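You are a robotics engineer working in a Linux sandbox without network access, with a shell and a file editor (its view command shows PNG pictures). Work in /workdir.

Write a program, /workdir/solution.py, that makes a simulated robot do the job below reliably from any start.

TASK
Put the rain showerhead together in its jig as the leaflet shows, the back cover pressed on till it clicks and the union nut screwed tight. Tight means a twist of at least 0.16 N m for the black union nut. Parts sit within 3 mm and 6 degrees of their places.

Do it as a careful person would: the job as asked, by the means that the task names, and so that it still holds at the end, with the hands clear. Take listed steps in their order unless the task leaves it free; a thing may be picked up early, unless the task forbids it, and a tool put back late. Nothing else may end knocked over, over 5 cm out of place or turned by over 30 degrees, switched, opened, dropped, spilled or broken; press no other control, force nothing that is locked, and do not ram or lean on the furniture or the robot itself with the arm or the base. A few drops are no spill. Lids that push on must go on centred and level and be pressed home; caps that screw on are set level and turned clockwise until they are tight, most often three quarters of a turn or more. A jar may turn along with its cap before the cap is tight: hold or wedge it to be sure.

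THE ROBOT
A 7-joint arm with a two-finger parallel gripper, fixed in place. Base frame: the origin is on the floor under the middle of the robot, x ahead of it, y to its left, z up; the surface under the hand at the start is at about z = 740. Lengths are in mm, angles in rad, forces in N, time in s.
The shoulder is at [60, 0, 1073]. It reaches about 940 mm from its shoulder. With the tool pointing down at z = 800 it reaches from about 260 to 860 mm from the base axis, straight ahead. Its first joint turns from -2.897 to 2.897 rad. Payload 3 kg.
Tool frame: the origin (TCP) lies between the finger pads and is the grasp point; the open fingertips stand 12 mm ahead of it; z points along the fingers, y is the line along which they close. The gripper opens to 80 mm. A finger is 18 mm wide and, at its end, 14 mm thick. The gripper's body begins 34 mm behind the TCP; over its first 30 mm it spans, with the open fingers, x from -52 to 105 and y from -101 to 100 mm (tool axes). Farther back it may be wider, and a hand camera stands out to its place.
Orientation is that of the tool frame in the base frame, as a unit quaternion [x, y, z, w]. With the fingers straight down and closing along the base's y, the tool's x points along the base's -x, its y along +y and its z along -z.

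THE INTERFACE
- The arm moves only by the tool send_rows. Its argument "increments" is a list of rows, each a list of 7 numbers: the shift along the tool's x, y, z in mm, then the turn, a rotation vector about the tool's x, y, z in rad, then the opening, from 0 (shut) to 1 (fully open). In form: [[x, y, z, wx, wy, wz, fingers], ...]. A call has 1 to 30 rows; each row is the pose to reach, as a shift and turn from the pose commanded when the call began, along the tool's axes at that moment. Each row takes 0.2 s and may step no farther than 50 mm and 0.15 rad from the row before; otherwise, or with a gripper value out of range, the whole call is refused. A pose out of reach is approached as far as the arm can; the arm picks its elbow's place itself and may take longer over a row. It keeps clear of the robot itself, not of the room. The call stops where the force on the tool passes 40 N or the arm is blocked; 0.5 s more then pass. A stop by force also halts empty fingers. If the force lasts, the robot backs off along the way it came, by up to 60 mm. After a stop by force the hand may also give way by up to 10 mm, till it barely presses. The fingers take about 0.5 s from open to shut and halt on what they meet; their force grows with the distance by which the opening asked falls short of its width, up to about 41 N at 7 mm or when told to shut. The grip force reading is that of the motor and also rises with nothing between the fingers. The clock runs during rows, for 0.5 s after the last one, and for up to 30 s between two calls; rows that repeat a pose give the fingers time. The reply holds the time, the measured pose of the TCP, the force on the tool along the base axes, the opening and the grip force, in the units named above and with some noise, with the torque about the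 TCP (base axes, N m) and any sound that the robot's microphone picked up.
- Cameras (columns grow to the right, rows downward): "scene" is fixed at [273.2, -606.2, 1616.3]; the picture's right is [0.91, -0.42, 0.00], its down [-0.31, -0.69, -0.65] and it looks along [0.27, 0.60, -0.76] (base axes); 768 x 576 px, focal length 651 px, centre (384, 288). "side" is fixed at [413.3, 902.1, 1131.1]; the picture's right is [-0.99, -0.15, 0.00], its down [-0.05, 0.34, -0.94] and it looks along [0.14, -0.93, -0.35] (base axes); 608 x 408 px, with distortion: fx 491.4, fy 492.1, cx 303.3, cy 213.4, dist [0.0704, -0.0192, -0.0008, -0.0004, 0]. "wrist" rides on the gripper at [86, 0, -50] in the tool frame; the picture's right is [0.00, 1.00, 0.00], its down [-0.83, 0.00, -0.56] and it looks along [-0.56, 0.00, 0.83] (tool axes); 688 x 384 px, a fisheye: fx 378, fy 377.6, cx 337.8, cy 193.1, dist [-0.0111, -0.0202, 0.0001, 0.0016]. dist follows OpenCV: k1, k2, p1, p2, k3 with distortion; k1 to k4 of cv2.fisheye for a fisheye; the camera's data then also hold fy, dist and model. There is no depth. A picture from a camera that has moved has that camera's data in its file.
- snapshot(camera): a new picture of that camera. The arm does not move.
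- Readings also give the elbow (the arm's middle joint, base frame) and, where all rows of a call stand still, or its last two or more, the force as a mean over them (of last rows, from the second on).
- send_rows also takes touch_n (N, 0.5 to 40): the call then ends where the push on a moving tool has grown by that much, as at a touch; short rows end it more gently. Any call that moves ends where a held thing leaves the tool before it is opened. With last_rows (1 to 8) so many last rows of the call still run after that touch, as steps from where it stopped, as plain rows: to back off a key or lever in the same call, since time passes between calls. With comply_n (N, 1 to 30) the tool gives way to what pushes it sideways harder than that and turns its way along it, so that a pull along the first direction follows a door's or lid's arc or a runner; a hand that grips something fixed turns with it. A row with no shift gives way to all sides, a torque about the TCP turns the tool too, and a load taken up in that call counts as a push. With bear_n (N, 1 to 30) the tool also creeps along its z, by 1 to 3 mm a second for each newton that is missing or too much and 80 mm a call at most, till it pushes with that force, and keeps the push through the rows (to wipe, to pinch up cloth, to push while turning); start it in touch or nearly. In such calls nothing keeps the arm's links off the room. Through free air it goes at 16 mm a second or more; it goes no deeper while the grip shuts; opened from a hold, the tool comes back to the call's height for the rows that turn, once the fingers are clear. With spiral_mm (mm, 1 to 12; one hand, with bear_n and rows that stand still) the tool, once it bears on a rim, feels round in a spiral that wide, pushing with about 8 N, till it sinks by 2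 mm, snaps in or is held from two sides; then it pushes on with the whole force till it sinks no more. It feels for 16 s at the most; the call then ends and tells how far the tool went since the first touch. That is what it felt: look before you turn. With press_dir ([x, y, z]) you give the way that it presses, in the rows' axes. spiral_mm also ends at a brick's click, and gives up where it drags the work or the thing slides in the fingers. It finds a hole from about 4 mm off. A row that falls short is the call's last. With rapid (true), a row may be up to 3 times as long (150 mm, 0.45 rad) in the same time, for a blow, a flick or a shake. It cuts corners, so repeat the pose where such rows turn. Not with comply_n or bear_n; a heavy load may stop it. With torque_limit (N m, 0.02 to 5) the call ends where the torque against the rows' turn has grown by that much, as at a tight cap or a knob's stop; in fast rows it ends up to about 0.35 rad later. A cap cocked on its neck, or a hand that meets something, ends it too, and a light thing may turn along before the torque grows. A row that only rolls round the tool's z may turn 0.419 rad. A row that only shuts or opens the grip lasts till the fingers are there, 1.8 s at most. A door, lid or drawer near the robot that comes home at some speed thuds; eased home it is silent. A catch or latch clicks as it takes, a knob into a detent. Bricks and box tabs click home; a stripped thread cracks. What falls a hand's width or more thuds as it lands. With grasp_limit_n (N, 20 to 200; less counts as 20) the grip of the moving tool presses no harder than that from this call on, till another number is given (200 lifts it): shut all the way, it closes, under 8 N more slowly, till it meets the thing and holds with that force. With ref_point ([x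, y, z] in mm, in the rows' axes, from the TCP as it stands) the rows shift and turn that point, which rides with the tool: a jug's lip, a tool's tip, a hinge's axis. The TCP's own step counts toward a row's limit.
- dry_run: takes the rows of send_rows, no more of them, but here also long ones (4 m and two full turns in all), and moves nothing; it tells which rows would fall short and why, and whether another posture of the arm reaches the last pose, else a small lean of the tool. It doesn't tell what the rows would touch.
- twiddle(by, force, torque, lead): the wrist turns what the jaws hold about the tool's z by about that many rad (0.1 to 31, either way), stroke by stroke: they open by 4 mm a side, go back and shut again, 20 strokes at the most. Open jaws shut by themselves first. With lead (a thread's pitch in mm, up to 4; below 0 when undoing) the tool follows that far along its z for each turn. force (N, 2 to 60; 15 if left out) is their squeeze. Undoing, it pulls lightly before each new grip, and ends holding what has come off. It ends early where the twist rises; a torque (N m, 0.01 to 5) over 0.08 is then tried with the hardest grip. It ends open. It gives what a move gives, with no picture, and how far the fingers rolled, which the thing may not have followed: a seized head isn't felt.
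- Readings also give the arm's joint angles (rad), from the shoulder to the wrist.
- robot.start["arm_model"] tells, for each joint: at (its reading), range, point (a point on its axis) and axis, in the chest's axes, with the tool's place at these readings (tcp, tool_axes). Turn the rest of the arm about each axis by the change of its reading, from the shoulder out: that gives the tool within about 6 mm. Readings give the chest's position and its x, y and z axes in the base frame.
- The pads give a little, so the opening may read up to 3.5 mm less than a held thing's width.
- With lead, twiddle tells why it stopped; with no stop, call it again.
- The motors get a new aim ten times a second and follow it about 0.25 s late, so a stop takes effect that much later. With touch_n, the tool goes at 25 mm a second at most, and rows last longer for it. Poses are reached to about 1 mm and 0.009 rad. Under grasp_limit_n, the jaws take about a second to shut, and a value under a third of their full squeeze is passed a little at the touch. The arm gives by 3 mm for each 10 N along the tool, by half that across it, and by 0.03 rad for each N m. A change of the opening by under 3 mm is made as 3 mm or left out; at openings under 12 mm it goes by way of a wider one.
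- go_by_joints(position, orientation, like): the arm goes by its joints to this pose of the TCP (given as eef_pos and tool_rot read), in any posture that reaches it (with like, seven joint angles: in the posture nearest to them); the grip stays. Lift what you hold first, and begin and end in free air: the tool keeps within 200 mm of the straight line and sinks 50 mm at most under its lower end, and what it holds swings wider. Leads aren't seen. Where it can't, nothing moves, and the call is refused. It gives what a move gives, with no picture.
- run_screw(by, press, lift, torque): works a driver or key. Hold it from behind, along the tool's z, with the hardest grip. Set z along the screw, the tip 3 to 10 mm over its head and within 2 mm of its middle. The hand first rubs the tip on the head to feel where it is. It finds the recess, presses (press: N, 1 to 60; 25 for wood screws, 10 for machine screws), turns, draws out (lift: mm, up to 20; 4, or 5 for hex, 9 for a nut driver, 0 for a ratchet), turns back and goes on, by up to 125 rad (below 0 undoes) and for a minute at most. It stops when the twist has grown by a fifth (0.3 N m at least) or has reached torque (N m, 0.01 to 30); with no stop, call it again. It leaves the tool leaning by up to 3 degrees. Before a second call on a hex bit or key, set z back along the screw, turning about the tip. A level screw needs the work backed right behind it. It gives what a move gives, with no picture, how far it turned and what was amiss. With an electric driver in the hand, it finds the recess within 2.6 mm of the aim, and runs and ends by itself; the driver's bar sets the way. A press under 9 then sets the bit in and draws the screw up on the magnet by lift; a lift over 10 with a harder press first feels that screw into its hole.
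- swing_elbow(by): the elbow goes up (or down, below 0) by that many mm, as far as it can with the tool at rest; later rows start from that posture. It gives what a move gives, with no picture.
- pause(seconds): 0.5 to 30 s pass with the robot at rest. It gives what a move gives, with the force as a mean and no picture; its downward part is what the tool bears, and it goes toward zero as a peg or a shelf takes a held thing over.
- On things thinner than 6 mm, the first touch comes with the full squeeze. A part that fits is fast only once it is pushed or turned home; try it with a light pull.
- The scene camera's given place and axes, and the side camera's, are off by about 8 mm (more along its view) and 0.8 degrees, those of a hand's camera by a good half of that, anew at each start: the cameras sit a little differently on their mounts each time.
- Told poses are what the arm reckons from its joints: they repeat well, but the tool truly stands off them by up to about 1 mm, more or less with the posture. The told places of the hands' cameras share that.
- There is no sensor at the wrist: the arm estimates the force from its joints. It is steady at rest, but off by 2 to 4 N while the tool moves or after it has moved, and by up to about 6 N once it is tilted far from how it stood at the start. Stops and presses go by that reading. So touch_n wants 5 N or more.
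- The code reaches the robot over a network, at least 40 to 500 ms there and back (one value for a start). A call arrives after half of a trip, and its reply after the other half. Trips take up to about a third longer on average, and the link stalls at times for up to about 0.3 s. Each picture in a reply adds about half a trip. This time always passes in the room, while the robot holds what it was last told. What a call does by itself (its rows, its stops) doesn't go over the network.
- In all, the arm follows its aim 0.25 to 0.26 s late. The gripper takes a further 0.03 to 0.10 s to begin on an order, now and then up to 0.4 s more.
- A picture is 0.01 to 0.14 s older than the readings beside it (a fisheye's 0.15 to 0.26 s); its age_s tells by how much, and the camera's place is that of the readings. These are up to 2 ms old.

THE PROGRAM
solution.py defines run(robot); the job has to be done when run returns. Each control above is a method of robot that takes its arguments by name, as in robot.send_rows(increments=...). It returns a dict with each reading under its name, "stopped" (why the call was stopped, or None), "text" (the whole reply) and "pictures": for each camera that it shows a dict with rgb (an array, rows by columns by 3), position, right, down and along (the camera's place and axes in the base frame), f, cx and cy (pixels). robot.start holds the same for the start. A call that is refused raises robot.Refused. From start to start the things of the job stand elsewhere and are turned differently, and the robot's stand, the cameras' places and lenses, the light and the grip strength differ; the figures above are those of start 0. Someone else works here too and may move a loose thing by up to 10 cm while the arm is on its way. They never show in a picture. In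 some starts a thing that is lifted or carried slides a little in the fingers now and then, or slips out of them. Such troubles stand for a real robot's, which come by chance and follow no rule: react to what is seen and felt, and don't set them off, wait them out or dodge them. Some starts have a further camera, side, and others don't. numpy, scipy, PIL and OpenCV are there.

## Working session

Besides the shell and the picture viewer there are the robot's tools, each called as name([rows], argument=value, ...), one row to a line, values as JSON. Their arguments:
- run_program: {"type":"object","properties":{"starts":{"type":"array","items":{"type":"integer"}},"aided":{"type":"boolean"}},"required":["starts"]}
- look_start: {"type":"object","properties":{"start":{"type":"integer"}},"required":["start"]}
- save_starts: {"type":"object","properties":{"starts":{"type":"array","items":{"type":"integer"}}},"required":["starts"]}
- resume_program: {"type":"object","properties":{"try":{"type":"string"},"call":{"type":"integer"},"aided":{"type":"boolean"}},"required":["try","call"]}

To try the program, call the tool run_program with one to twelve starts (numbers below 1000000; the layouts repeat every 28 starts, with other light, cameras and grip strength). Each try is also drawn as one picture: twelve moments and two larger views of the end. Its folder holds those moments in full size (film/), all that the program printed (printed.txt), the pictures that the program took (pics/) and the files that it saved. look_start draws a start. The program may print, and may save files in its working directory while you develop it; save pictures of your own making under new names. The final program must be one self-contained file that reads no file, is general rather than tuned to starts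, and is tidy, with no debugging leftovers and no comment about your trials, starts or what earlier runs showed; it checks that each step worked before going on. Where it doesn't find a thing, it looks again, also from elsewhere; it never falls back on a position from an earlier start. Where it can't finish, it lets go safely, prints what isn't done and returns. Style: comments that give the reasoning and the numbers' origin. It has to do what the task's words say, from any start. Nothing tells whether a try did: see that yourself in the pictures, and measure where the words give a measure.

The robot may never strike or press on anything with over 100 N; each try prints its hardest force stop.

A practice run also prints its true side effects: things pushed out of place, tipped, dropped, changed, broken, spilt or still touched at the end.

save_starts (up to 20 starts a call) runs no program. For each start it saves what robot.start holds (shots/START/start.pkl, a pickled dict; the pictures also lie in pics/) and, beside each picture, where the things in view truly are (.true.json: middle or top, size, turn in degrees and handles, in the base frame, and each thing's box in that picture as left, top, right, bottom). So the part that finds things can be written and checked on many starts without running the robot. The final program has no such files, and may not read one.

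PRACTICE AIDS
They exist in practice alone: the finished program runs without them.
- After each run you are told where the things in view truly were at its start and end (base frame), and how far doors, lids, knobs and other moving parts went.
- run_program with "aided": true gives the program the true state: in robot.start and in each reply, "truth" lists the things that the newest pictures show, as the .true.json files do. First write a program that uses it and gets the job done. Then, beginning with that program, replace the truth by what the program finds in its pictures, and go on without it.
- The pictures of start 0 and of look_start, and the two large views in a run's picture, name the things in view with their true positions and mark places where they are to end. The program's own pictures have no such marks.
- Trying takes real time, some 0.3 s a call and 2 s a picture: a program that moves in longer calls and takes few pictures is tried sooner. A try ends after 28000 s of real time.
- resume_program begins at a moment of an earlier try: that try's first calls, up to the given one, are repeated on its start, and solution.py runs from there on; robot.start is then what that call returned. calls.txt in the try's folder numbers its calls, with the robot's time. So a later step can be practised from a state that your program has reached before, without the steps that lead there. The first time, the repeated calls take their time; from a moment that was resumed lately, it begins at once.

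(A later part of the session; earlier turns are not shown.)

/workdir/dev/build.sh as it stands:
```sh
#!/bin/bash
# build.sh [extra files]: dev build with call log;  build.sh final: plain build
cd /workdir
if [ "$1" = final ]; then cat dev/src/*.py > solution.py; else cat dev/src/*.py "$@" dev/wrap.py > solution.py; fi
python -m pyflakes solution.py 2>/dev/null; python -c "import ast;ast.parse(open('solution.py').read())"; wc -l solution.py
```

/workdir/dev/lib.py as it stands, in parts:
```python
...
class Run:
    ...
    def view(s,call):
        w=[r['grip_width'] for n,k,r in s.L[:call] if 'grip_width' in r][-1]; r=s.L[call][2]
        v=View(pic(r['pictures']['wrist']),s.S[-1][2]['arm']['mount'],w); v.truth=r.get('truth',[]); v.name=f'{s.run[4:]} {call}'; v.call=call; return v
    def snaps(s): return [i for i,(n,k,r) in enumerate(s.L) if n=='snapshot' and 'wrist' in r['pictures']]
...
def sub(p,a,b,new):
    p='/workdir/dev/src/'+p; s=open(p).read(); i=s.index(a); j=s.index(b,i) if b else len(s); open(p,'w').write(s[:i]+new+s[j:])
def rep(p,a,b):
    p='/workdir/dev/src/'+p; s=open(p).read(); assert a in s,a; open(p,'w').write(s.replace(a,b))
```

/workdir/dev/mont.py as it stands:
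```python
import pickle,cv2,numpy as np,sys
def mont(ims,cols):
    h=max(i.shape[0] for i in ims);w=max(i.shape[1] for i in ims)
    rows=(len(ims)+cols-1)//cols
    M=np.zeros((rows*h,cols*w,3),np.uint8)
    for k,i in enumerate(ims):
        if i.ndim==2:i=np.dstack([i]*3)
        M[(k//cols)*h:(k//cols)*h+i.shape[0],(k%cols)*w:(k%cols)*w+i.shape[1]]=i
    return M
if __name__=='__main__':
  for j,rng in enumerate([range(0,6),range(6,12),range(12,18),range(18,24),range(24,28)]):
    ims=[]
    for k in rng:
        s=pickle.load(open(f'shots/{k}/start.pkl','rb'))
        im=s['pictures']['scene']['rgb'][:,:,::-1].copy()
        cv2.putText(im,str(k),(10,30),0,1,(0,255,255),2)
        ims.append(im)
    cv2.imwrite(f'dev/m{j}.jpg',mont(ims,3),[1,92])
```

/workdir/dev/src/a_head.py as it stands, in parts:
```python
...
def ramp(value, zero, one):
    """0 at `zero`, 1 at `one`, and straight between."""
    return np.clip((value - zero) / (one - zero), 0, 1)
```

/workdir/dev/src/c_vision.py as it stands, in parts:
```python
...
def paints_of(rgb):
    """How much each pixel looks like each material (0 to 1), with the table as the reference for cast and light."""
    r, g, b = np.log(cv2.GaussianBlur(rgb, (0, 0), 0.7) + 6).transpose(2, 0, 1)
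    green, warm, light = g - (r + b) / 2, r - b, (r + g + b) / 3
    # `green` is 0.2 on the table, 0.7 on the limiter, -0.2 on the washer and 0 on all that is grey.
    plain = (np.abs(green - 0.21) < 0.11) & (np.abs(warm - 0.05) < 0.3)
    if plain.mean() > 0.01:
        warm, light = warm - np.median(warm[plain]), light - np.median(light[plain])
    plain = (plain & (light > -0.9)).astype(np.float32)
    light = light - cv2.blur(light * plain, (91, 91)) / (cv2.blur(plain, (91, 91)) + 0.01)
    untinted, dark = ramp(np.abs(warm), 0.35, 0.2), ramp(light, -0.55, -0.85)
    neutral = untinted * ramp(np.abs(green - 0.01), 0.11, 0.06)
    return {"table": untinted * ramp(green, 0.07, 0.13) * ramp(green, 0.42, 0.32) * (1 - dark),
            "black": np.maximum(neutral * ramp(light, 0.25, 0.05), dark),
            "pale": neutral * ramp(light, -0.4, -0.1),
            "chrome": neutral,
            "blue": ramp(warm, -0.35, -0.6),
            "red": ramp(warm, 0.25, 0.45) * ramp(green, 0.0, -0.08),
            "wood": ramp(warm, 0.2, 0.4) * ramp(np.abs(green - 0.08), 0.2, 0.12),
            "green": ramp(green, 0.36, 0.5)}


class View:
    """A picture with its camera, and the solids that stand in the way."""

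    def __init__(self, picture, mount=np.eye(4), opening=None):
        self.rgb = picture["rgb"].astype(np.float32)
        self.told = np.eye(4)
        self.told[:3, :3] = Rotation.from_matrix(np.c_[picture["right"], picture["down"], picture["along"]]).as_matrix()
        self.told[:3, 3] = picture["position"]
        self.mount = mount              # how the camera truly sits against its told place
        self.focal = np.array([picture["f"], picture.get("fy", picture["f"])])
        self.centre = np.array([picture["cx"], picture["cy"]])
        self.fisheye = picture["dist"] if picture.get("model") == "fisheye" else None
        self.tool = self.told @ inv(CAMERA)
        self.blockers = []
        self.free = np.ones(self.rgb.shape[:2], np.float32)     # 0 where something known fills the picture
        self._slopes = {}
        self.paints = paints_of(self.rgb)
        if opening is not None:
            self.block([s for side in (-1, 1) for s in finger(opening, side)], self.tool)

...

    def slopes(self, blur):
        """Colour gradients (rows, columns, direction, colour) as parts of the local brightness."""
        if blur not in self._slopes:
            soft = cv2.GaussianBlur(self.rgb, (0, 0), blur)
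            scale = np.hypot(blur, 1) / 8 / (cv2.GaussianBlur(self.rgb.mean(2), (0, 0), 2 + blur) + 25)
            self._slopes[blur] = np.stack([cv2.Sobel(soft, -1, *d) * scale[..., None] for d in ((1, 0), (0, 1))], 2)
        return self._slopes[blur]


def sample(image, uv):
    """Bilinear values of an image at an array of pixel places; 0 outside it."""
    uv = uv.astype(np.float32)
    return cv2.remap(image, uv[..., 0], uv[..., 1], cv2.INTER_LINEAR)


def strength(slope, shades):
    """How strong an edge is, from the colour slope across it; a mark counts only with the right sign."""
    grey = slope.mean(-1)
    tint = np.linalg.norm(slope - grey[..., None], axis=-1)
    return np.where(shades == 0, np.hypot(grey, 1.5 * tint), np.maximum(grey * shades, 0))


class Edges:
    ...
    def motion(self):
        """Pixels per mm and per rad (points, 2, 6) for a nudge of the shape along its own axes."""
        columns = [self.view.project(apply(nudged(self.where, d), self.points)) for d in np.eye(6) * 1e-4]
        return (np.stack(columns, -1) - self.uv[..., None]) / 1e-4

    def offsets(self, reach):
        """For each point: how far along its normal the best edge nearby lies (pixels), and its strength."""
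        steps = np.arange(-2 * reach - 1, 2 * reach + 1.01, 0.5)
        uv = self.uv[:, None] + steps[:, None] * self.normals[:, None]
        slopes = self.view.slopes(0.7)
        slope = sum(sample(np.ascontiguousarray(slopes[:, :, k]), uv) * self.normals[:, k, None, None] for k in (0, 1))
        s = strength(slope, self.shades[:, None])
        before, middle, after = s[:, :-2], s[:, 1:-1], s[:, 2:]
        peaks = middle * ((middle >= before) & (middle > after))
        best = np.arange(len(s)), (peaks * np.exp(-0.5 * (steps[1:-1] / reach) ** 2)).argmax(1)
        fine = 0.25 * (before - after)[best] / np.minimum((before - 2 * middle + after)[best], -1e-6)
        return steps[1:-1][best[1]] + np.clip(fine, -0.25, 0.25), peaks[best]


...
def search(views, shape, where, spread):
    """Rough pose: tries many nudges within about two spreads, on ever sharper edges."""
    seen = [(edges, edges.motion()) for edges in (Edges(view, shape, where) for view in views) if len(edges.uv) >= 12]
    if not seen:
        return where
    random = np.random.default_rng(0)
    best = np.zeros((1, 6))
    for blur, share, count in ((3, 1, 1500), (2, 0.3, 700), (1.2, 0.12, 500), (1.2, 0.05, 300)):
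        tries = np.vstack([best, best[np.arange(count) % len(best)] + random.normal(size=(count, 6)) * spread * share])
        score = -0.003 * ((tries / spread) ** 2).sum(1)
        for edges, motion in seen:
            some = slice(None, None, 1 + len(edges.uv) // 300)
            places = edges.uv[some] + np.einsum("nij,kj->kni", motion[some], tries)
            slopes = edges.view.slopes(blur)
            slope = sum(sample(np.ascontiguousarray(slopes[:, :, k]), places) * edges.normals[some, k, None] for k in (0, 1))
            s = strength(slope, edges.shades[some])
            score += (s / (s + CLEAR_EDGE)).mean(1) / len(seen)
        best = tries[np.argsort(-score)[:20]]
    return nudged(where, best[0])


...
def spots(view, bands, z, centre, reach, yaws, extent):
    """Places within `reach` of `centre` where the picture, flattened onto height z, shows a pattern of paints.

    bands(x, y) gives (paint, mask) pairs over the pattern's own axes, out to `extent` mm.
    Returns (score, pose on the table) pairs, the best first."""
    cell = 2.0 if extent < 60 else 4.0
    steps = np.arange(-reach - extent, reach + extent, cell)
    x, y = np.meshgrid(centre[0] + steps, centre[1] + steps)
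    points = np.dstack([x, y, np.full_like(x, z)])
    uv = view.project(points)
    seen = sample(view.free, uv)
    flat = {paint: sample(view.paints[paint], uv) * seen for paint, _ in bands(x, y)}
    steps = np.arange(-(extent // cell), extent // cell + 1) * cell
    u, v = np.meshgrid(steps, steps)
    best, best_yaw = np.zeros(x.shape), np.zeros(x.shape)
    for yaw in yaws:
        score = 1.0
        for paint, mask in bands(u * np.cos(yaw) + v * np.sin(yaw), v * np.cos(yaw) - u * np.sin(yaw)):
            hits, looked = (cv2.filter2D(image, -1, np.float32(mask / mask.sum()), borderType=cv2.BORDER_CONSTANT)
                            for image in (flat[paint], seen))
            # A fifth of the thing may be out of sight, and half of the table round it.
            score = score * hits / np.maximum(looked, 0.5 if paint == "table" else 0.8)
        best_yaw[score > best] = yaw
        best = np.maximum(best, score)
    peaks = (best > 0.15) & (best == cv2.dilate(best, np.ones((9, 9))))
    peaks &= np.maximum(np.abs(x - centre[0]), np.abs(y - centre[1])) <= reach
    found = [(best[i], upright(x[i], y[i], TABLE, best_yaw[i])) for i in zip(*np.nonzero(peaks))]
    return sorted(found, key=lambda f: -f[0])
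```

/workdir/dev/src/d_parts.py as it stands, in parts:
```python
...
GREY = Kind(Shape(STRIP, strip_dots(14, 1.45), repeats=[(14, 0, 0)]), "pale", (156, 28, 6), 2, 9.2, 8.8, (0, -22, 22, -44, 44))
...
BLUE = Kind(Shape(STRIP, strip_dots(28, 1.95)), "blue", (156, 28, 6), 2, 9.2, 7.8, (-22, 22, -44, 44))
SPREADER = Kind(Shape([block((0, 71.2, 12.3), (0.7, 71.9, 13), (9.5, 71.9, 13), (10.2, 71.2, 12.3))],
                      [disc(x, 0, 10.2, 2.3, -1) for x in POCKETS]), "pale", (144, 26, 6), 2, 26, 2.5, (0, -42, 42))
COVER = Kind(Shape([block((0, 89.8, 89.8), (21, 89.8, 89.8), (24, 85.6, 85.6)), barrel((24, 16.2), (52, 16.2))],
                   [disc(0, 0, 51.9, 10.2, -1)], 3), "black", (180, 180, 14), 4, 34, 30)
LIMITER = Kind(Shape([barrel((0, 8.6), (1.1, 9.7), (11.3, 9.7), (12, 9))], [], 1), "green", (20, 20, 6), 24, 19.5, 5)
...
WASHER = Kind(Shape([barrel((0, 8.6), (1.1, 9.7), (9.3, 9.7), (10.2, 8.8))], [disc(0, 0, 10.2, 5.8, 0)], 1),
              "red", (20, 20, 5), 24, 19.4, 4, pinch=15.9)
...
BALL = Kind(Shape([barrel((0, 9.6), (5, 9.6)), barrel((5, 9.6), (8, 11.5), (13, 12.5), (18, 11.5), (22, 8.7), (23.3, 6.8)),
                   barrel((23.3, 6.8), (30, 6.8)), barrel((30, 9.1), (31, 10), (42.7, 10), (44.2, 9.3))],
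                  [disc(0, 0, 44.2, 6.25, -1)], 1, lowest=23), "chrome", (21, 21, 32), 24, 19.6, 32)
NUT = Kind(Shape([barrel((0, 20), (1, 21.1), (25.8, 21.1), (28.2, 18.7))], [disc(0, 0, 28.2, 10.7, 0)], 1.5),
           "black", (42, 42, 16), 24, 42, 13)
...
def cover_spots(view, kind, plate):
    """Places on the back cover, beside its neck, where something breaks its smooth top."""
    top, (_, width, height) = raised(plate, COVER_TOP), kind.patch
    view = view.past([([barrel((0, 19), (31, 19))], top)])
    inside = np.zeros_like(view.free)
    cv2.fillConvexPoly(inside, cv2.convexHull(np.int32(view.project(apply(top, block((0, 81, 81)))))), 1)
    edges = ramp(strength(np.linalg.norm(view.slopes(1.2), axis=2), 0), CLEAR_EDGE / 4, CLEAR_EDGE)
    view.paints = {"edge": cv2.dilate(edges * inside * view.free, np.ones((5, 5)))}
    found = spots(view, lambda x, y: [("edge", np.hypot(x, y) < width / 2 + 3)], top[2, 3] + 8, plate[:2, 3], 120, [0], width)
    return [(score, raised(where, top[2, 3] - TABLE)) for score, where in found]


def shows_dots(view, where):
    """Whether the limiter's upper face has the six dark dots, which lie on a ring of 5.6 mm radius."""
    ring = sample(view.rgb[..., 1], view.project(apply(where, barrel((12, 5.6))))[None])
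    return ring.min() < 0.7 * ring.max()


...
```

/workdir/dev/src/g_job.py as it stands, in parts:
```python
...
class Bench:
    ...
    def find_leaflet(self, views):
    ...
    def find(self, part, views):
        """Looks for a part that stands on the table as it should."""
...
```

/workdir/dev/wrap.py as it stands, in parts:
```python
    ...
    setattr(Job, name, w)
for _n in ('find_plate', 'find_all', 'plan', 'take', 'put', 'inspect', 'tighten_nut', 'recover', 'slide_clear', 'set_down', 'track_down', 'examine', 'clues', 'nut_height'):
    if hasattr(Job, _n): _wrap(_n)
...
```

```bash
dmesg 2>/dev/null | tail -5; cd /workdir/runs; ls -la --time-style=full-iso 029_start0/pics | grep -E "02[6-9]|03[0-5]" | grep png | cut -c24-; for s in 12 13 14 15 16 17 18; do tail -1 029_start$s/dev.txt | cut -c1-60; ls -la --time-style=full-iso 029_start$s/.link | tail -n +4 | cut -c24-; done; cd ../dev; cat > t16.py <<'E'
exec(open('lib.py').read())
import time,resource
R=Run(sys.argv[1]); 
st=[x for x in R.S if x[1]=='find_all'][0]
job=R.job(st[0]); calls=[c for c in R.snaps() if c>st[0]][:6]
t=time.process_time(); V=[R.view(c) for c in calls]; print('views',time.process_time()-t,resource.getrusage(0).ru_maxrss/1e3)
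t=time.process_time(); job.find_leaflet(V); print('leaflet',time.process_time()-t,resource.getrusage(0).ru_maxrss/1e3)
order = (COVER, BLUE, SPREADER, GREY, NUT, LIMITER, WASHER, BALL)
for p in sorted(job.parts,key=lambda p:order.index(p.proper)):
    t=time.process_time(); w=time.time(); job.find(p,V); print(p.name,round(time.process_time()-t,1),round(time.time()-w,1),resource.getrusage(0).ru_maxrss/1e3)
E
python t16.py 029_start0
```

```text
t 405028 1970-01-01 00:00:00.000000000 +0000 027_wrist.png
t 392848 1970-01-01 00:00:00.000000000 +0000 030_wrist.png
t 400389 1970-01-01 00:00:00.000000000 +0000 032_wrist.png
t 408699 1970-01-01 00:00:00.000000000 +0000 035_wrist.png
t 403356 1970-01-01 00:00:00.000000000 +0000 051_wrist.png
t 410302 1970-01-01 00:00:00.000000000 +0000 103_wrist.png
   28 t=54 move<unwind<survey n=5  p=[420.3, -303.9, 1100.5]
t 3275 1970-01-01 00:00:00.000000000 +0000 answer0
t 2626 1970-01-01 00:00:00.000000000 +0000 answer1
t 1883 1970-01-01 00:00:00.000000000 +0000 answer10
t 2738 1970-01-01 00:00:00.000000000 +0000 answer11
t 1883 1970-01-01 00:00:00.000000000 +0000 answer12
t 2742 1970-01-01 00:00:00.000000000 +0000 answer13
t 1883 1970-01-01 00:00:00.000000000 +0000 answer14
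t 2744 1970-01-01 00:00:00.000000000 +0000 answer15
t 2806 1970-01-01 00:00:00.000000000 +0000 answer16
t 1883 1970-01-01 00:00:00.000000000 +0000 answer17
t 2591 1970-01-01 00:00:00.000000000 +0000 answer18
t 1734 1970-01-01 00:00:00.000000000 +0000 answer19
t 1731 1970-01-01 00:00:00.000000000 +0000 answer2
t 2507 1970-01-01 00:00:00.000000000 +0000 answer20
t 1582 1970-01-01 00:00:00.000000000 +0000 answer21
t 2662 1970-01-01 00:00:00.000000000 +0000 answer22
t 1731 1970-01-01 00:00:00.000000000 +0000 answer23
t 2503 1970-01-01 00:00:00.000000000 +0000 answer24
t 1582 1970-01-01 00:00:00.000000000 +0000 answer25
t 2443 1970-01-01 00:00:00.000000000 +0000 answer26
t 1582 1970-01-01 00:00:00.000000000 +0000 answer27
t 2451 1970-01-01 00:00:00.000000000 +0000 answer28
t 2311 1970-01-01 00:00:00.000000000 +0000 answer29
t 2750 1970-01-01 00:00:00.000000000 +0000 answer3
t 1883 1970-01-01 00:00:00.000000000 +0000 answer4
t 2724 1970-01-01 00:00:00.000000000 +0000 answer5
t 1883 1970-01-01 00:00:00.000000000 +0000 answer6
t 2738 1970-01-01 00:00:00.000000000 +0000 answer7
t 1883 1970-01-01 00:00:00.000000000 +0000 answer8
t 2738 1970-01-01 00:00:00.000000000 +0000 answer9
t  136 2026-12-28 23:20:35.518892327 +0000 call1
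t   64 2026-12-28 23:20:57.109150390 +0000 call10
t 1862 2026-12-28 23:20:59.110586212 +0000 call11
t   64 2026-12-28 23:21:00.941983661 +0000 call12
t  868 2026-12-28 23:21:03.008456770 +0000 call13
t   64 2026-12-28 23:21:04.268897681 +0000 call14
t 2741 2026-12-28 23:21:06.416462997 +0000 call15
t 1897 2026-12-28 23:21:09.087293187 +0000 call16
t   64 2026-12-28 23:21:10.870485003 +0000 call17
t 1902 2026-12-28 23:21:11.828878208 +0000 call18
t   64 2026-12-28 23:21:13.470552953 +0000 call19
t   64 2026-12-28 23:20:36.018985445 +0000 call2
t 1640 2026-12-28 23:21:14.756553842 +0000 call20
t   64 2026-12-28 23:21:16.154936023 +0000 call21
t 1772 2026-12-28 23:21:17.141564645 +0000 call22
t   64 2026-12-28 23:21:18.766568341 +0000 call23
t 1931 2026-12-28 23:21:19.829564759 +0000 call24
t   64 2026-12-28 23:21:21.494651692 +0000 call25
t 1644 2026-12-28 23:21:22.706499819 +0000 call26
t   64 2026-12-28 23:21:24.098528934 +0000 call27
t  734 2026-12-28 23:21:25.153268159 +0000 call28
t  181 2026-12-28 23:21:25.930187854 +0000 call29
t 1251 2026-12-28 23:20:42.864111511 +0000 call3
t   64 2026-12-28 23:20:45.078391595 +0000 call4
t 1751 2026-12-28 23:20:47.458742098 +0000 call5
t   64 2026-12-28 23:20:49.241171132 +0000 call6
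t 1828 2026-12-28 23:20:51.227114933 +0000 call7
t   64 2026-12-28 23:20:53.173550145 +0000 call8
t 1850 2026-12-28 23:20:55.227959574 +0000 call9
t    5 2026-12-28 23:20:32.828837603 +0000 pid
t    0 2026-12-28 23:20:35.397562885 +0000 up
   28 t=59 move<unwind<survey n=5  p=[422.0, -306.4, 1099.5]
t 3263 1970-01-01 00:00:00.000000000 +0000 answer0
t 2622 1970-01-01 00:00:00.000000000 +0000 answer1
t 1883 1970-01-01 00:00:00.000000000 +0000 answer10
t 2736 1970-01-01 00:00:00.000000000 +0000 answer11
t 1883 1970-01-01 00:00:00.000000000 +0000 answer12
t 2738 1970-01-01 00:00:00.000000000 +0000 answer13
t 1883 1970-01-01 00:00:00.000000000 +0000 answer14
t 2742 1970-01-01 00:00:00.000000000 +0000 answer15
t 2796 1970-01-01 00:00:00.000000000 +0000 answer16
t 1883 1970-01-01 00:00:00.000000000 +0000 answer17
t 2431 1970-01-01 00:00:00.000000000 +0000 answer18
t 1582 1970-01-01 00:00:00.000000000 +0000 answer19
t 1731 1970-01-01 00:00:00.000000000 +0000 answer2
t 2499 1970-01-01 00:00:00.000000000 +0000 answer20
t 1582 1970-01-01 00:00:00.000000000 +0000 answer21
t 2648 1970-01-01 00:00:00.000000000 +0000 answer22
t 1731 1970-01-01 00:00:00.000000000 +0000 answer23
t 2497 1970-01-01 00:00:00.000000000 +0000 answer24
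t 1582 1970-01-01 00:00:00.000000000 +0000 answer25
t 2437 1970-01-01 00:00:00.000000000 +0000 answer26
t 1582 1970-01-01 00:00:00.000000000 +0000 answer27
t 2451 1970-01-01 00:00:00.000000000 +0000 answer28
t 2321 1970-01-01 00:00:00.000000000 +0000 answer29
t 2744 1970-01-01 00:00:00.000000000 +0000 answer3
t 1883 1970-01-01 00:00:00.000000000 +0000 answer4
t 2722 1970-01-01 00:00:00.000000000 +0000 answer5
t 1883 1970-01-01 00:00:00.000000000 +0000 answer6
t 2730 1970-01-01 00:00:00.000000000 +0000 answer7
t 1883 1970-01-01 00:00:00.000000000 +0000 answer8
t 2738 1970-01-01 00:00:00.000000000 +0000 answer9
t  136 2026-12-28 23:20:31.272365170 +0000 call1
t   64 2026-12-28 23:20:54.562237768 +0000 call10
t 1837 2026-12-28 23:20:56.692988322 +0000 call11
t   64 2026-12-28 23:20:58.520220649 +0000 call12
t  876 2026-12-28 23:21:00.503211548 +0000 call13
t   64 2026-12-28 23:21:01.804470958 +0000 call14
t 2742 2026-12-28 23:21:03.873564086 +0000 call15
t 1895 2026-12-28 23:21:06.391765189 +0000 call16
t   64 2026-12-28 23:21:08.552858945 +0000 call17
t 1852 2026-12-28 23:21:09.572904855 +0000 call18
t   64 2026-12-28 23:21:11.290300183 +0000 call19
t   64 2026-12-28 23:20:31.842318268 +0000 call2
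t 1644 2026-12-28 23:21:12.665809407 +0000 call20
t   64 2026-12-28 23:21:14.321788581 +0000 call21
t 1923 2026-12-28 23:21:15.336929318 +0000 call22
t   64 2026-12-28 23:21:17.178931605 +0000 call23
t 1933 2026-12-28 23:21:18.333564696 +0000 call24
t   64 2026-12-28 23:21:19.998620182 +0000 call25
t 1649 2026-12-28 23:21:21.069564811 +0000 call26
t   64 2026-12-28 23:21:22.662693557 +0000 call27
t  748 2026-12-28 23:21:23.897564930 +0000 call28
t  182 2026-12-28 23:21:24.734008949 +0000 call29
t  976 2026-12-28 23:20:39.201563045 +0000 call3
t   64 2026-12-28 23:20:41.107607925 +0000 call4
t 1753 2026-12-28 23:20:43.844039852 +0000 call5
t   64 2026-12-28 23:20:45.838840329 +0000 call6
t 1853 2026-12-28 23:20:48.364383315 +0000 call7
t   64 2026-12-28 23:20:50.307267835 +0000 call8
t 1817 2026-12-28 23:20:52.541258253 +0000 call9
t    5 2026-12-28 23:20:30.521597553 +0000 pid
t    0 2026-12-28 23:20:31.217562708 +0000 up
   28 t=58 move<unwind<survey n=5  p=[369.5, -365.4, 1101.0]
t 3282 1970-01-01 00:00:00.000000000 +0000 answer0
t 2643 1970-01-01 00:00:00.000000000 +0000 answer1
t 1883 1970-01-01 00:00:00.000000000 +0000 answer10
t 2736 1970-01-01 00:00:00.000000000 +0000 answer11
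t 1883 1970-01-01 00:00:00.000000000 +0000 answer12
t 2754 1970-01-01 00:00:00.000000000 +0000 answer13
t 1883 1970-01-01 00:00:00.000000000 +0000 answer14
t 2746 1970-01-01 00:00:00.000000000 +0000 answer15
t 2808 1970-01-01 00:00:00.000000000 +0000 answer16
t 1883 1970-01-01 00:00:00.000000000 +0000 answer17
t 2509 1970-01-01 00:00:00.000000000 +0000 answer18
t 1580 1970-01-01 00:00:00.000000000 +0000 answer19
t 1730 1970-01-01 00:00:00.000000000 +0000 answer2
t 2443 1970-01-01 00:00:00.000000000 +0000 answer20
t 1580 1970-01-01 00:00:00.000000000 +0000 answer21
t 2587 1970-01-01 00:00:00.000000000 +0000 answer22
t 1730 1970-01-01 00:00:00.000000000 +0000 answer23
t 2497 1970-01-01 00:00:00.000000000 +0000 answer24
t 1580 1970-01-01 00:00:00.000000000 +0000 answer25
t 2507 1970-01-01 00:00:00.000000000 +0000 answer26
t 1580 1970-01-01 00:00:00.000000000 +0000 answer27
t 2439 1970-01-01 00:00:00.000000000 +0000 answer28
t 2315 1970-01-01 00:00:00.000000000 +0000 answer29
t 2764 1970-01-01 00:00:00.000000000 +0000 answer3
t 1883 1970-01-01 00:00:00.000000000 +0000 answer4
t 2724 1970-01-01 00:00:00.000000000 +0000 answer5
t 1883 1970-01-01 00:00:00.000000000 +0000 answer6
t 2732 1970-01-01 00:00:00.000000000 +0000 answer7
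t 1883 1970-01-01 00:00:00.000000000 +0000 answer8
t 2736 1970-01-01 00:00:00.000000000 +0000 answer9
t  136 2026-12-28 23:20:14.168985237 +0000 call1
t   64 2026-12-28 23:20:37.129124939 +0000 call10
t 1853 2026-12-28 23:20:41.841563156 +0000 call11
t   64 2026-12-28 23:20:43.823900938 +0000 call12
t  876 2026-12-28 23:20:46.247926891 +0000 call13
t   64 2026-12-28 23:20:47.542581957 +0000 call14
t 2748 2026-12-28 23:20:49.357563473 +0000 call15
t 1878 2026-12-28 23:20:52.000221406 +0000 call16
t   64 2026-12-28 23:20:53.902327256 +0000 call17
t 1926 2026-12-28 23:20:54.972740822 +0000 call18
t   64 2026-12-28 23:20:56.682701315 +0000 call19
t   64 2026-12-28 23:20:14.683697825 +0000 call2
t 1621 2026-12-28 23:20:58.107076784 +0000 call20
t   64 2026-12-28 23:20:59.482687318 +0000 call21
t 1894 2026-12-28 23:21:00.638067914 +0000 call22
t   64 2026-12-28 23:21:02.186161961 +0000 call23
t 1920 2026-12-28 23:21:03.285564061 +0000 call24
t   64 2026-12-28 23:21:04.894926229 +0000 call25
t 1684 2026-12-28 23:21:05.889564171 +0000 call26
t   64 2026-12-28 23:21:07.386715471 +0000 call27
t  743 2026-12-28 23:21:08.753564291 +0000 call28
t  180 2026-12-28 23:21:09.642898205 +0000 call29
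t 1496 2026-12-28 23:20:19.981960165 +0000 call3
t   64 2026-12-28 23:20:22.405803728 +0000 call4
t 1777 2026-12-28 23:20:25.003856297 +0000 call5
t   64 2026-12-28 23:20:26.926520432 +0000 call6
t 1828 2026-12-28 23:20:29.031738987 +0000 call7
t   64 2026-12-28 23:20:30.921318869 +0000 call8
t 1843 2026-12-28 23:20:35.265562879 +0000 call9
t    5 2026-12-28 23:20:13.203547846 +0000 pid
t    0 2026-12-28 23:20:14.117561987 +0000 up
   26 t=56 move<travel<look_from n=12  p=[631.2, 104.2, 1070
t 3258 1970-01-01 00:00:00.000000000 +0000 answer0
t 2629 1970-01-01 00:00:00.000000000 +0000 answer1
t 1882 1970-01-01 00:00:00.000000000 +0000 answer10
t 2729 1970-01-01 00:00:00.000000000 +0000 answer11
t 1882 1970-01-01 00:00:00.000000000 +0000 answer12
t 2729 1970-01-01 00:00:00.000000000 +0000 answer13
t 1882 1970-01-01 00:00:00.000000000 +0000 answer14
t 2751 1970-01-01 00:00:00.000000000 +0000 answer15
t 2795 1970-01-01 00:00:00.000000000 +0000 answer16
t 1882 1970-01-01 00:00:00.000000000 +0000 answer17
t 2428 1970-01-01 00:00:00.000000000 +0000 answer18
t 1581 1970-01-01 00:00:00.000000000 +0000 answer19
t 1730 1970-01-01 00:00:00.000000000 +0000 answer2
t 2486 1970-01-01 00:00:00.000000000 +0000 answer20
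t 1581 1970-01-01 00:00:00.000000000 +0000 answer21
t 2577 1970-01-01 00:00:00.000000000 +0000 answer22
t 1730 1970-01-01 00:00:00.000000000 +0000 answer23
t 2498 1970-01-01 00:00:00.000000000 +0000 answer24
t 1581 1970-01-01 00:00:00.000000000 +0000 answer25
t 2490 1970-01-01 00:00:00.000000000 +0000 answer26
t 1581 1970-01-01 00:00:00.000000000 +0000 answer27
t 2741 1970-01-01 00:00:00.000000000 +0000 answer3
t 1882 1970-01-01 00:00:00.000000000 +0000 answer4
t 2727 1970-01-01 00:00:00.000000000 +0000 answer5
t 1882 1970-01-01 00:00:00.000000000 +0000 answer6
t 2735 1970-01-01 00:00:00.000000000 +0000 answer7
t 1882 1970-01-01 00:00:00.000000000 +0000 answer8
t 2739 1970-01-01 00:00:00.000000000 +0000 answer9
t  136 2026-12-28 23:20:14.692406411 +0000 call1
t   64 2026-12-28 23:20:35.855281108 +0000 call10
t 1833 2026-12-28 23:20:39.477563057 +0000 call11
t   64 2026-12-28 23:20:41.514644796 +0000 call12
t  871 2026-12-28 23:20:44.067492352 +0000 call13
t   64 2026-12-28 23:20:45.467447163 +0000 call14
t 2715 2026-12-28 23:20:47.815396123 +0000 call15
t 1885 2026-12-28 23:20:50.300879930 +0000 call16
t   64 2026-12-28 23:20:52.362741615 +0000 call17
t 1887 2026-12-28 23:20:53.265820781 +0000 call18
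t   64 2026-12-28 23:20:54.919148814 +0000 call19
t   64 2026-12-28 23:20:15.279374211 +0000 call2
t 1636 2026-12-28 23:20:56.471678104 +0000 call20
t   64 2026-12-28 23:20:57.970656396 +0000 call21
t 1901 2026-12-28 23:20:59.049563882 +0000 call22
t   64 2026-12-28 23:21:00.717847021 +0000 call23
t 1923 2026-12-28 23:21:01.875763159 +0000 call24
t   64 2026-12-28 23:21:03.479363216 +0000 call25
t 1678 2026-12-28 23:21:04.569564115 +0000 call26
t   64 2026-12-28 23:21:06.034984814 +0000 call27
t 1091 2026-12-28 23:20:20.160104522 +0000 call3
t   64 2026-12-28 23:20:22.156185070 +0000 call4
t 1751 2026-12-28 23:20:24.546118219 +0000 call5
t   64 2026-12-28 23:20:26.457615416 +0000 call6
t 1850 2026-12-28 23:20:28.297005782 +0000 call7
t   64 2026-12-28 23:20:30.150953998 +0000 call8
t 1832 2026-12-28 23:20:33.917562822 +0000 call9
t    5 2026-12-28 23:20:13.924131082 +0000 pid
t    0 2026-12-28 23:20:14.641562009 +0000 up
   28 t=52 move<unwind<survey n=5  p=[370.1, -365.6, 1099.7]
t 3280 1970-01-01 00:00:00.000000000 +0000 answer0
t 2638 1970-01-01 00:00:00.000000000 +0000 answer1
t 1886 1970-01-01 00:00:00.000000000 +0000 answer10
t 2739 1970-01-01 00:00:00.000000000 +0000 answer11
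t 1886 1970-01-01 00:00:00.000000000 +0000 answer12
t 2749 1970-01-01 00:00:00.000000000 +0000 answer13
t 1886 1970-01-01 00:00:00.000000000 +0000 answer14
t 2747 1970-01-01 00:00:00.000000000 +0000 answer15
t 2819 1970-01-01 00:00:00.000000000 +0000 answer16
t 1886 1970-01-01 00:00:00.000000000 +0000 answer17
t 2651 1970-01-01 00:00:00.000000000 +0000 answer18
t 1736 1970-01-01 00:00:00.000000000 +0000 answer19
t 1735 1970-01-01 00:00:00.000000000 +0000 answer2
t 2444 1970-01-01 00:00:00.000000000 +0000 answer20
t 1585 1970-01-01 00:00:00.000000000 +0000 answer21
t 2654 1970-01-01 00:00:00.000000000 +0000 answer22
t 1735 1970-01-01 00:00:00.000000000 +0000 answer23
t 2520 1970-01-01 00:00:00.000000000 +0000 answer24
t 1585 1970-01-01 00:00:00.000000000 +0000 answer25
t 2446 1970-01-01 00:00:00.000000000 +0000 answer26
t 1585 1970-01-01 00:00:00.000000000 +0000 answer27
t 2442 1970-01-01 00:00:00.000000000 +0000 answer28
t 2314 1970-01-01 00:00:00.000000000 +0000 answer29
t 2741 1970-01-01 00:00:00.000000000 +0000 answer3
t 1886 1970-01-01 00:00:00.000000000 +0000 answer4
t 2733 1970-01-01 00:00:00.000000000 +0000 answer5
t 1886 1970-01-01 00:00:00.000000000 +0000 answer6
t 2737 1970-01-01 00:00:00.000000000 +0000 answer7
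t 1886 1970-01-01 00:00:00.000000000 +0000 answer8
t 2739 1970-01-01 00:00:00.000000000 +0000 answer9
t  136 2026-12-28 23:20:14.036822862 +0000 call1
t   64 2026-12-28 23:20:31.253673697 +0000 call10
t 1843 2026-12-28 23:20:36.107594979 +0000 call11
t   64 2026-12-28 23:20:38.002169474 +0000 call12
t  867 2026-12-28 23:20:41.897563159 +0000 call13
t   64 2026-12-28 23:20:43.203661974 +0000 call14
t 2731 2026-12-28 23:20:45.621563316 +0000 call15
t 1870 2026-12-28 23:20:48.080338842 +0000 call16
t   64 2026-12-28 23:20:49.883269822 +0000 call17
t 1924 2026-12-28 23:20:50.851134914 +0000 call18
t   64 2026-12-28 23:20:52.594712151 +0000 call19
t   64 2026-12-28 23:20:14.558843946 +0000 call2
t 1581 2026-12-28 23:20:53.803172385 +0000 call20
t   64 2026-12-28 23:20:55.200602865 +0000 call21
t 1930 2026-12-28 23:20:56.434523417 +0000 call22
t   64 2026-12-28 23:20:57.972797188 +0000 call23
t 1919 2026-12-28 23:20:59.081316511 +0000 call24
t   64 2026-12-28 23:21:00.634698002 +0000 call25
t 1653 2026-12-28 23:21:01.644346554 +0000 call26
t   64 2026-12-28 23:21:03.041670033 +0000 call27
t  755 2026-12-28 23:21:04.169105180 +0000 call28
t  182 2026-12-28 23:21:04.997427722 +0000 call29
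t  837 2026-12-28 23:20:17.855729964 +0000 call3
t   64 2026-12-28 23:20:19.678424087 +0000 call4
t 1749 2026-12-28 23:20:21.536211826 +0000 call5
t   64 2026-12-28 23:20:23.360078221 +0000 call6
t 1858 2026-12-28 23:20:25.502368333 +0000 call7
t   64 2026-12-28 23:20:27.513203421 +0000 call8
t 1848 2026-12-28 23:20:29.422666437 +0000 call9
t    5 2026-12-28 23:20:13.093848828 +0000 pid
t    0 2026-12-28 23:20:13.961561980 +0000 up
   28 t=55 move<unwind<survey n=5  p=[480.3, -199.8, 1100.3]
t 3119 1970-01-01 00:00:00.000000000 +0000 answer0
t 2469 1970-01-01 00:00:00.000000000 +0000 answer1
t 1883 1970-01-01 00:00:00.000000000 +0000 answer10
t 2730 1970-01-01 00:00:00.000000000 +0000 answer11
t 1883 1970-01-01 00:00:00.000000000 +0000 answer12
t 2726 1970-01-01 00:00:00.000000000 +0000 answer13
t 1883 1970-01-01 00:00:00.000000000 +0000 answer14
t 2748 1970-01-01 00:00:00.000000000 +0000 answer15
t 2810 1970-01-01 00:00:00.000000000 +0000 answer16
t 1883 1970-01-01 00:00:00.000000000 +0000 answer17
t 2509 1970-01-01 00:00:00.000000000 +0000 answer18
t 1582 1970-01-01 00:00:00.000000000 +0000 answer19
t 1582 1970-01-01 00:00:00.000000000 +0000 answer2
t 2437 1970-01-01 00:00:00.000000000 +0000 answer20
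t 1582 1970-01-01 00:00:00.000000000 +0000 answer21
t 2660 1970-01-01 00:00:00.000000000 +0000 answer22
t 1731 1970-01-01 00:00:00.000000000 +0000 answer23
t 2515 1970-01-01 00:00:00.000000000 +0000 answer24
t 1582 1970-01-01 00:00:00.000000000 +0000 answer25
t 2509 1970-01-01 00:00:00.000000000 +0000 answer26
t 1582 1970-01-01 00:00:00.000000000 +0000 answer27
t 2441 1970-01-01 00:00:00.000000000 +0000 answer28
t 2333 1970-01-01 00:00:00.000000000 +0000 answer29
t 2744 1970-01-01 00:00:00.000000000 +0000 answer3
t 1883 1970-01-01 00:00:00.000000000 +0000 answer4
t 2728 1970-01-01 00:00:00.000000000 +0000 answer5
t 1883 1970-01-01 00:00:00.000000000 +0000 answer6
t 2736 1970-01-01 00:00:00.000000000 +0000 answer7
t 1883 1970-01-01 00:00:00.000000000 +0000 answer8
t 2726 1970-01-01 00:00:00.000000000 +0000 answer9
t  136 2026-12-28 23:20:13.952099492 +0000 call1
t   64 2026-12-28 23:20:34.363234281 +0000 call10
t 1870 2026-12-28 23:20:36.724419030 +0000 call11
t   64 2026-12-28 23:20:38.614284091 +0000 call12
t  883 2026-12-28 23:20:42.105563167 +0000 call13
t   64 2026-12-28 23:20:43.413563223 +0000 call14
t 2747 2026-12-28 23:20:45.806433736 +0000 call15
t 1899 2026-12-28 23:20:48.260214921 +0000 call16
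t   64 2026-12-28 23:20:50.049525411 +0000 call17
t 1924 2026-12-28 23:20:51.264544470 +0000 call18
t   64 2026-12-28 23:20:52.950373375 +0000 call19
t   64 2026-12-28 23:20:14.448588187 +0000 call2
t 1584 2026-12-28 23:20:54.291830335 +0000 call20
t   64 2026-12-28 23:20:55.814557484 +0000 call21
t 1921 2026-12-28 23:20:56.788749001 +0000 call22
t   64 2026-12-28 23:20:58.385826473 +0000 call23
t 1922 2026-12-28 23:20:59.605563906 +0000 call24
t   64 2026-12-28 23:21:01.297046715 +0000 call25
t 1675 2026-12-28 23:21:02.212737910 +0000 call26
t   64 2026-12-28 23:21:03.580877719 +0000 call27
t  735 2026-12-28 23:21:04.903114005 +0000 call28
t  181 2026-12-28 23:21:05.710790812 +0000 call29
t 1773 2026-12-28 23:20:19.277405951 +0000 call3
t   64 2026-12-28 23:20:21.663349447 +0000 call4
t 1750 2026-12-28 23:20:24.139909439 +0000 call5
t   64 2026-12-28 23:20:25.907507223 +0000 call6
t 1817 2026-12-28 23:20:27.931264350 +0000 call7
t   64 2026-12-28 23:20:29.817008439 +0000 call8
t 1849 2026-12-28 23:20:32.588157611 +0000 call9
t    5 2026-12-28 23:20:12.795804175 +0000 pid
t    0 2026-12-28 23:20:13.829561975 +0000 up
   28 t=66 move<unwind<survey n=5  p=[397.1, -337.4, 1099.8]
t 3129 1970-01-01 00:00:00.000000000 +0000 answer0
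t 2484 1970-01-01 00:00:00.000000000 +0000 answer1
t 1883 1970-01-01 00:00:00.000000000 +0000 answer10
t 2730 1970-01-01 00:00:00.000000000 +0000 answer11
t 1883 1970-01-01 00:00:00.000000000 +0000 answer12
t 2726 1970-01-01 00:00:00.000000000 +0000 answer13
t 1883 1970-01-01 00:00:00.000000000 +0000 answer14
t 2746 1970-01-01 00:00:00.000000000 +0000 answer15
t 2804 1970-01-01 00:00:00.000000000 +0000 answer16
t 1883 1970-01-01 00:00:00.000000000 +0000 answer17
t 2432 1970-01-01 00:00:00.000000000 +0000 answer18
t 1583 1970-01-01 00:00:00.000000000 +0000 answer19
t 1583 1970-01-01 00:00:00.000000000 +0000 answer2
t 2508 1970-01-01 00:00:00.000000000 +0000 answer20
t 1583 1970-01-01 00:00:00.000000000 +0000 answer21
t 2581 1970-01-01 00:00:00.000000000 +0000 answer22
t 1732 1970-01-01 00:00:00.000000000 +0000 answer23
t 2442 1970-01-01 00:00:00.000000000 +0000 answer24
t 1583 1970-01-01 00:00:00.000000000 +0000 answer25
t 2510 1970-01-01 00:00:00.000000000 +0000 answer26
t 1583 1970-01-01 00:00:00.000000000 +0000 answer27
t 2444 1970-01-01 00:00:00.000000000 +0000 answer28
t 2314 1970-01-01 00:00:00.000000000 +0000 answer29
t 2748 1970-01-01 00:00:00.000000000 +0000 answer3
t 1883 1970-01-01 00:00:00.000000000 +0000 answer4
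t 2724 1970-01-01 00:00:00.000000000 +0000 answer5
t 1883 1970-01-01 00:00:00.000000000 +0000 answer6
t 2734 1970-01-01 00:00:00.000000000 +0000 answer7
t 1883 1970-01-01 00:00:00.000000000 +0000 answer8
t 2742 1970-01-01 00:00:00.000000000 +0000 answer9
t  136 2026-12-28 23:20:34.066292788 +0000 call1
t   64 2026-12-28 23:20:59.594557408 +0000 call10
t 1840 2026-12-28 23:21:01.838910023 +0000 call11
t   64 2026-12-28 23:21:03.893411612 +0000 call12
t  742 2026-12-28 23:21:06.460414529 +0000 call13
t   64 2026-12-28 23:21:07.991198613 +0000 call14
t 2730 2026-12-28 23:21:11.555876443 +0000 call15
t 1889 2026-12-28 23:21:14.331874519 +0000 call16
t   64 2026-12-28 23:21:16.322331192 +0000 call17
t 1857 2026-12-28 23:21:17.341564654 +0000 call18
t   64 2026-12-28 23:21:19.331676545 +0000 call19
t   64 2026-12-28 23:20:34.613343200 +0000 call2
t 1635 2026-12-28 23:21:20.515566242 +0000 call20
t   64 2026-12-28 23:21:22.154476334 +0000 call21
t 1910 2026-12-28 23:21:23.266675479 +0000 call22
t   64 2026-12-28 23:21:24.907384953 +0000 call23
t 1908 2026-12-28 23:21:26.193565027 +0000 call24
t   64 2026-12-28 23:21:28.042498645 +0000 call25
t 1687 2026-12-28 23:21:29.173565153 +0000 call26
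t   64 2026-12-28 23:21:30.810646045 +0000 call27
t  745 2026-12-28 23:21:32.005565272 +0000 call28
t  184 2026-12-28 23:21:32.949132725 +0000 call29
t 1515 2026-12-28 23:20:42.137199171 +0000 call3
t   64 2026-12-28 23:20:44.634740168 +0000 call4
t 1744 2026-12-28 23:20:47.421563392 +0000 call5
t   64 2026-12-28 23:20:49.459769979 +0000 call6
t 1821 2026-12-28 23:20:52.641265154 +0000 call7
t   64 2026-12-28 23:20:54.766892015 +0000 call8
t 1848 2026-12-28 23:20:57.548024994 +0000 call9
t    5 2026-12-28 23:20:32.104582035 +0000 pid
t    0 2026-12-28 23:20:33.909562822 +0000 up
views 0.1299155489999999 197.232
leaflet 4.504820893 464.976
back cover 1.4 1.4 524.74
blue strip 2 4.2 4.2 529.556
blue strip 3 3.8 3.8 529.556
spreader 4.1 4.1 530.104
grey strip 1 5.1 5.1 540.724
grey strip 4 4.6 4.6 540.724
union nut 0.4 0.4 540.724
flow limiter 0.4 0.4 540.724
strainer washer 0.5 0.4 540.724
ball joint 0.5 0.5 540.724
```

```bash
cd /workdir/dev; cat > e2.py <<'E'
exec(open('lib.py').read())
sub('c_vision.py','    def slopes(self, blur)','def sample(','''    def slopes(self, blur):
        """Colour gradients to the right and downward, as parts of the local brightness. Only the last are kept."""
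        if blur not in self._slopes:
            self._slopes.clear()
            soft = cv2.GaussianBlur(np.float32(self.rgb), (0, 0), blur)
            level = cv2.GaussianBlur(cv2.transform(soft, np.full((1, 3), 1 / 3)), (0, 0), 2.5)
            scale = cv2.merge([float(np.hypot(blur, 1)) / 8 / (level + 25)] * 3)
            self._slopes[blur] = [cv2.Sobel(soft, -1, *d) * scale for d in ((1, 0), (0, 1))]
        return self._slopes[blur]


''')
rep('c_vision.py','''        self.rgb = picture["rgb"].astype(np.float32)''','''        self.rgb = np.ascontiguousarray(picture["rgb"], np.uint8)''')
rep('c_vision.py','''np.log(cv2.GaussianBlur(rgb, (0, 0), 0.7) + 6)''','''np.log(cv2.GaussianBlur(np.float32(rgb), (0, 0), 0.7) + 6)''')
rep('c_vision.py','''        slopes = self.view.slopes(0.7)
        slope = sum(sample(np.ascontiguousarray(slopes[:, :, k]), uv) * self.normals[:, k, None, None] for k in (0, 1))
''','''        slope = sum(sample(s, uv) * n[:, None, None] for s, n in zip(self.view.slopes(0.7), self.normals.T))
''')
rep('c_vision.py','''            places = edges.uv[some] + np.einsum("nij,kj->kni", motion[some], tries)
            slopes = edges.view.slopes(blur)
            slope = sum(sample(np.ascontiguousarray(slopes[:, :, k]), places) * edges.normals[some, k, None] for k in (0, 1))
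''','''            places = np.float32(edges.uv[some] + np.tensordot(tries, motion[some], (1, 2)))
            slope = sum(sample(s, places) * n[some, None] for s, n in zip(edges.view.slopes(blur), np.float32(edges.normals.T)))
''')
rep('c_vision.py','''    grey = slope.mean(-1)
    tint = np.linalg.norm(slope - grey[..., None], axis=-1)
    return np.where(shades == 0, np.hypot(grey, 1.5 * tint), np.maximum(grey * shades, 0))
''','''    colours = np.moveaxis(slope, -1, 0)
    grey = sum(colours) / 3
    tint = sum((colour - grey) ** 2 for colour in colours)
    return np.where(shades == 0, np.sqrt(grey ** 2 + 2.25 * tint), np.maximum(grey * np.float32(shades), 0))
''')
rep('c_vision.py','''    return {"table":''','''    paints = {"table":''')
sub('c_vision.py','            "black": np.maximum','class View','''              "black": np.maximum(neutral * ramp(light, 0.25, 0.05), dark),
              "pale": neutral * ramp(light, -0.4, -0.1),
              "chrome": neutral,
              "blue": ramp(warm, -0.35, -0.6),
              "red": ramp(warm, 0.25, 0.45) * ramp(green, 0.0, -0.08),
              "wood": ramp(warm, 0.2, 0.4) * ramp(np.abs(green - 0.08), 0.2, 0.12),
              "green": ramp(green, 0.36, 0.5)}
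    return {name: np.float16(image) for name, image in paints.items()}


''')
rep('c_vision.py','sample(view.paints[paint], uv)','sample(np.float32(view.paints[paint]), uv)')
rep('d_parts.py','strength(np.linalg.norm(view.slopes(1.2), axis=2), 0)','np.hypot(*(strength(slope, 0) for slope in view.slopes(1.2)))')
rep('d_parts.py','sample(view.rgb[..., 1], view','sample(np.float32(view.rgb[..., 1]), view')
E
python e2.py; python t16.py 029_start0; python -c "
import resource
import cv2,numpy,scipy.optimize,scipy.spatial; print(resource.getrusage(0).ru_maxrss/1e3, numpy.__version__, cv2.__version__)"
```

```text
views 0.15568536 164.396
leaflet 4.0362001130000005 199.648
back cover 1.1 1.0 227.712
blue strip 2 4.1 3.7 227.712
blue strip 3 3.8 3.6 227.712
spreader 4.2 3.7 227.712
grey strip 1 5.1 4.3 227.712
grey strip 4 4.5 4.0 227.712
union nut 0.5 0.4 227.712
flow limiter 0.5 0.4 227.712
strainer washer 0.5 0.4 227.712
ball joint 0.6 0.4 227.712
91.548 2.3.5 4.12.0
```

```bash
cd /workdir/dev; ./build.sh
```

```text
1553 solution.py
```

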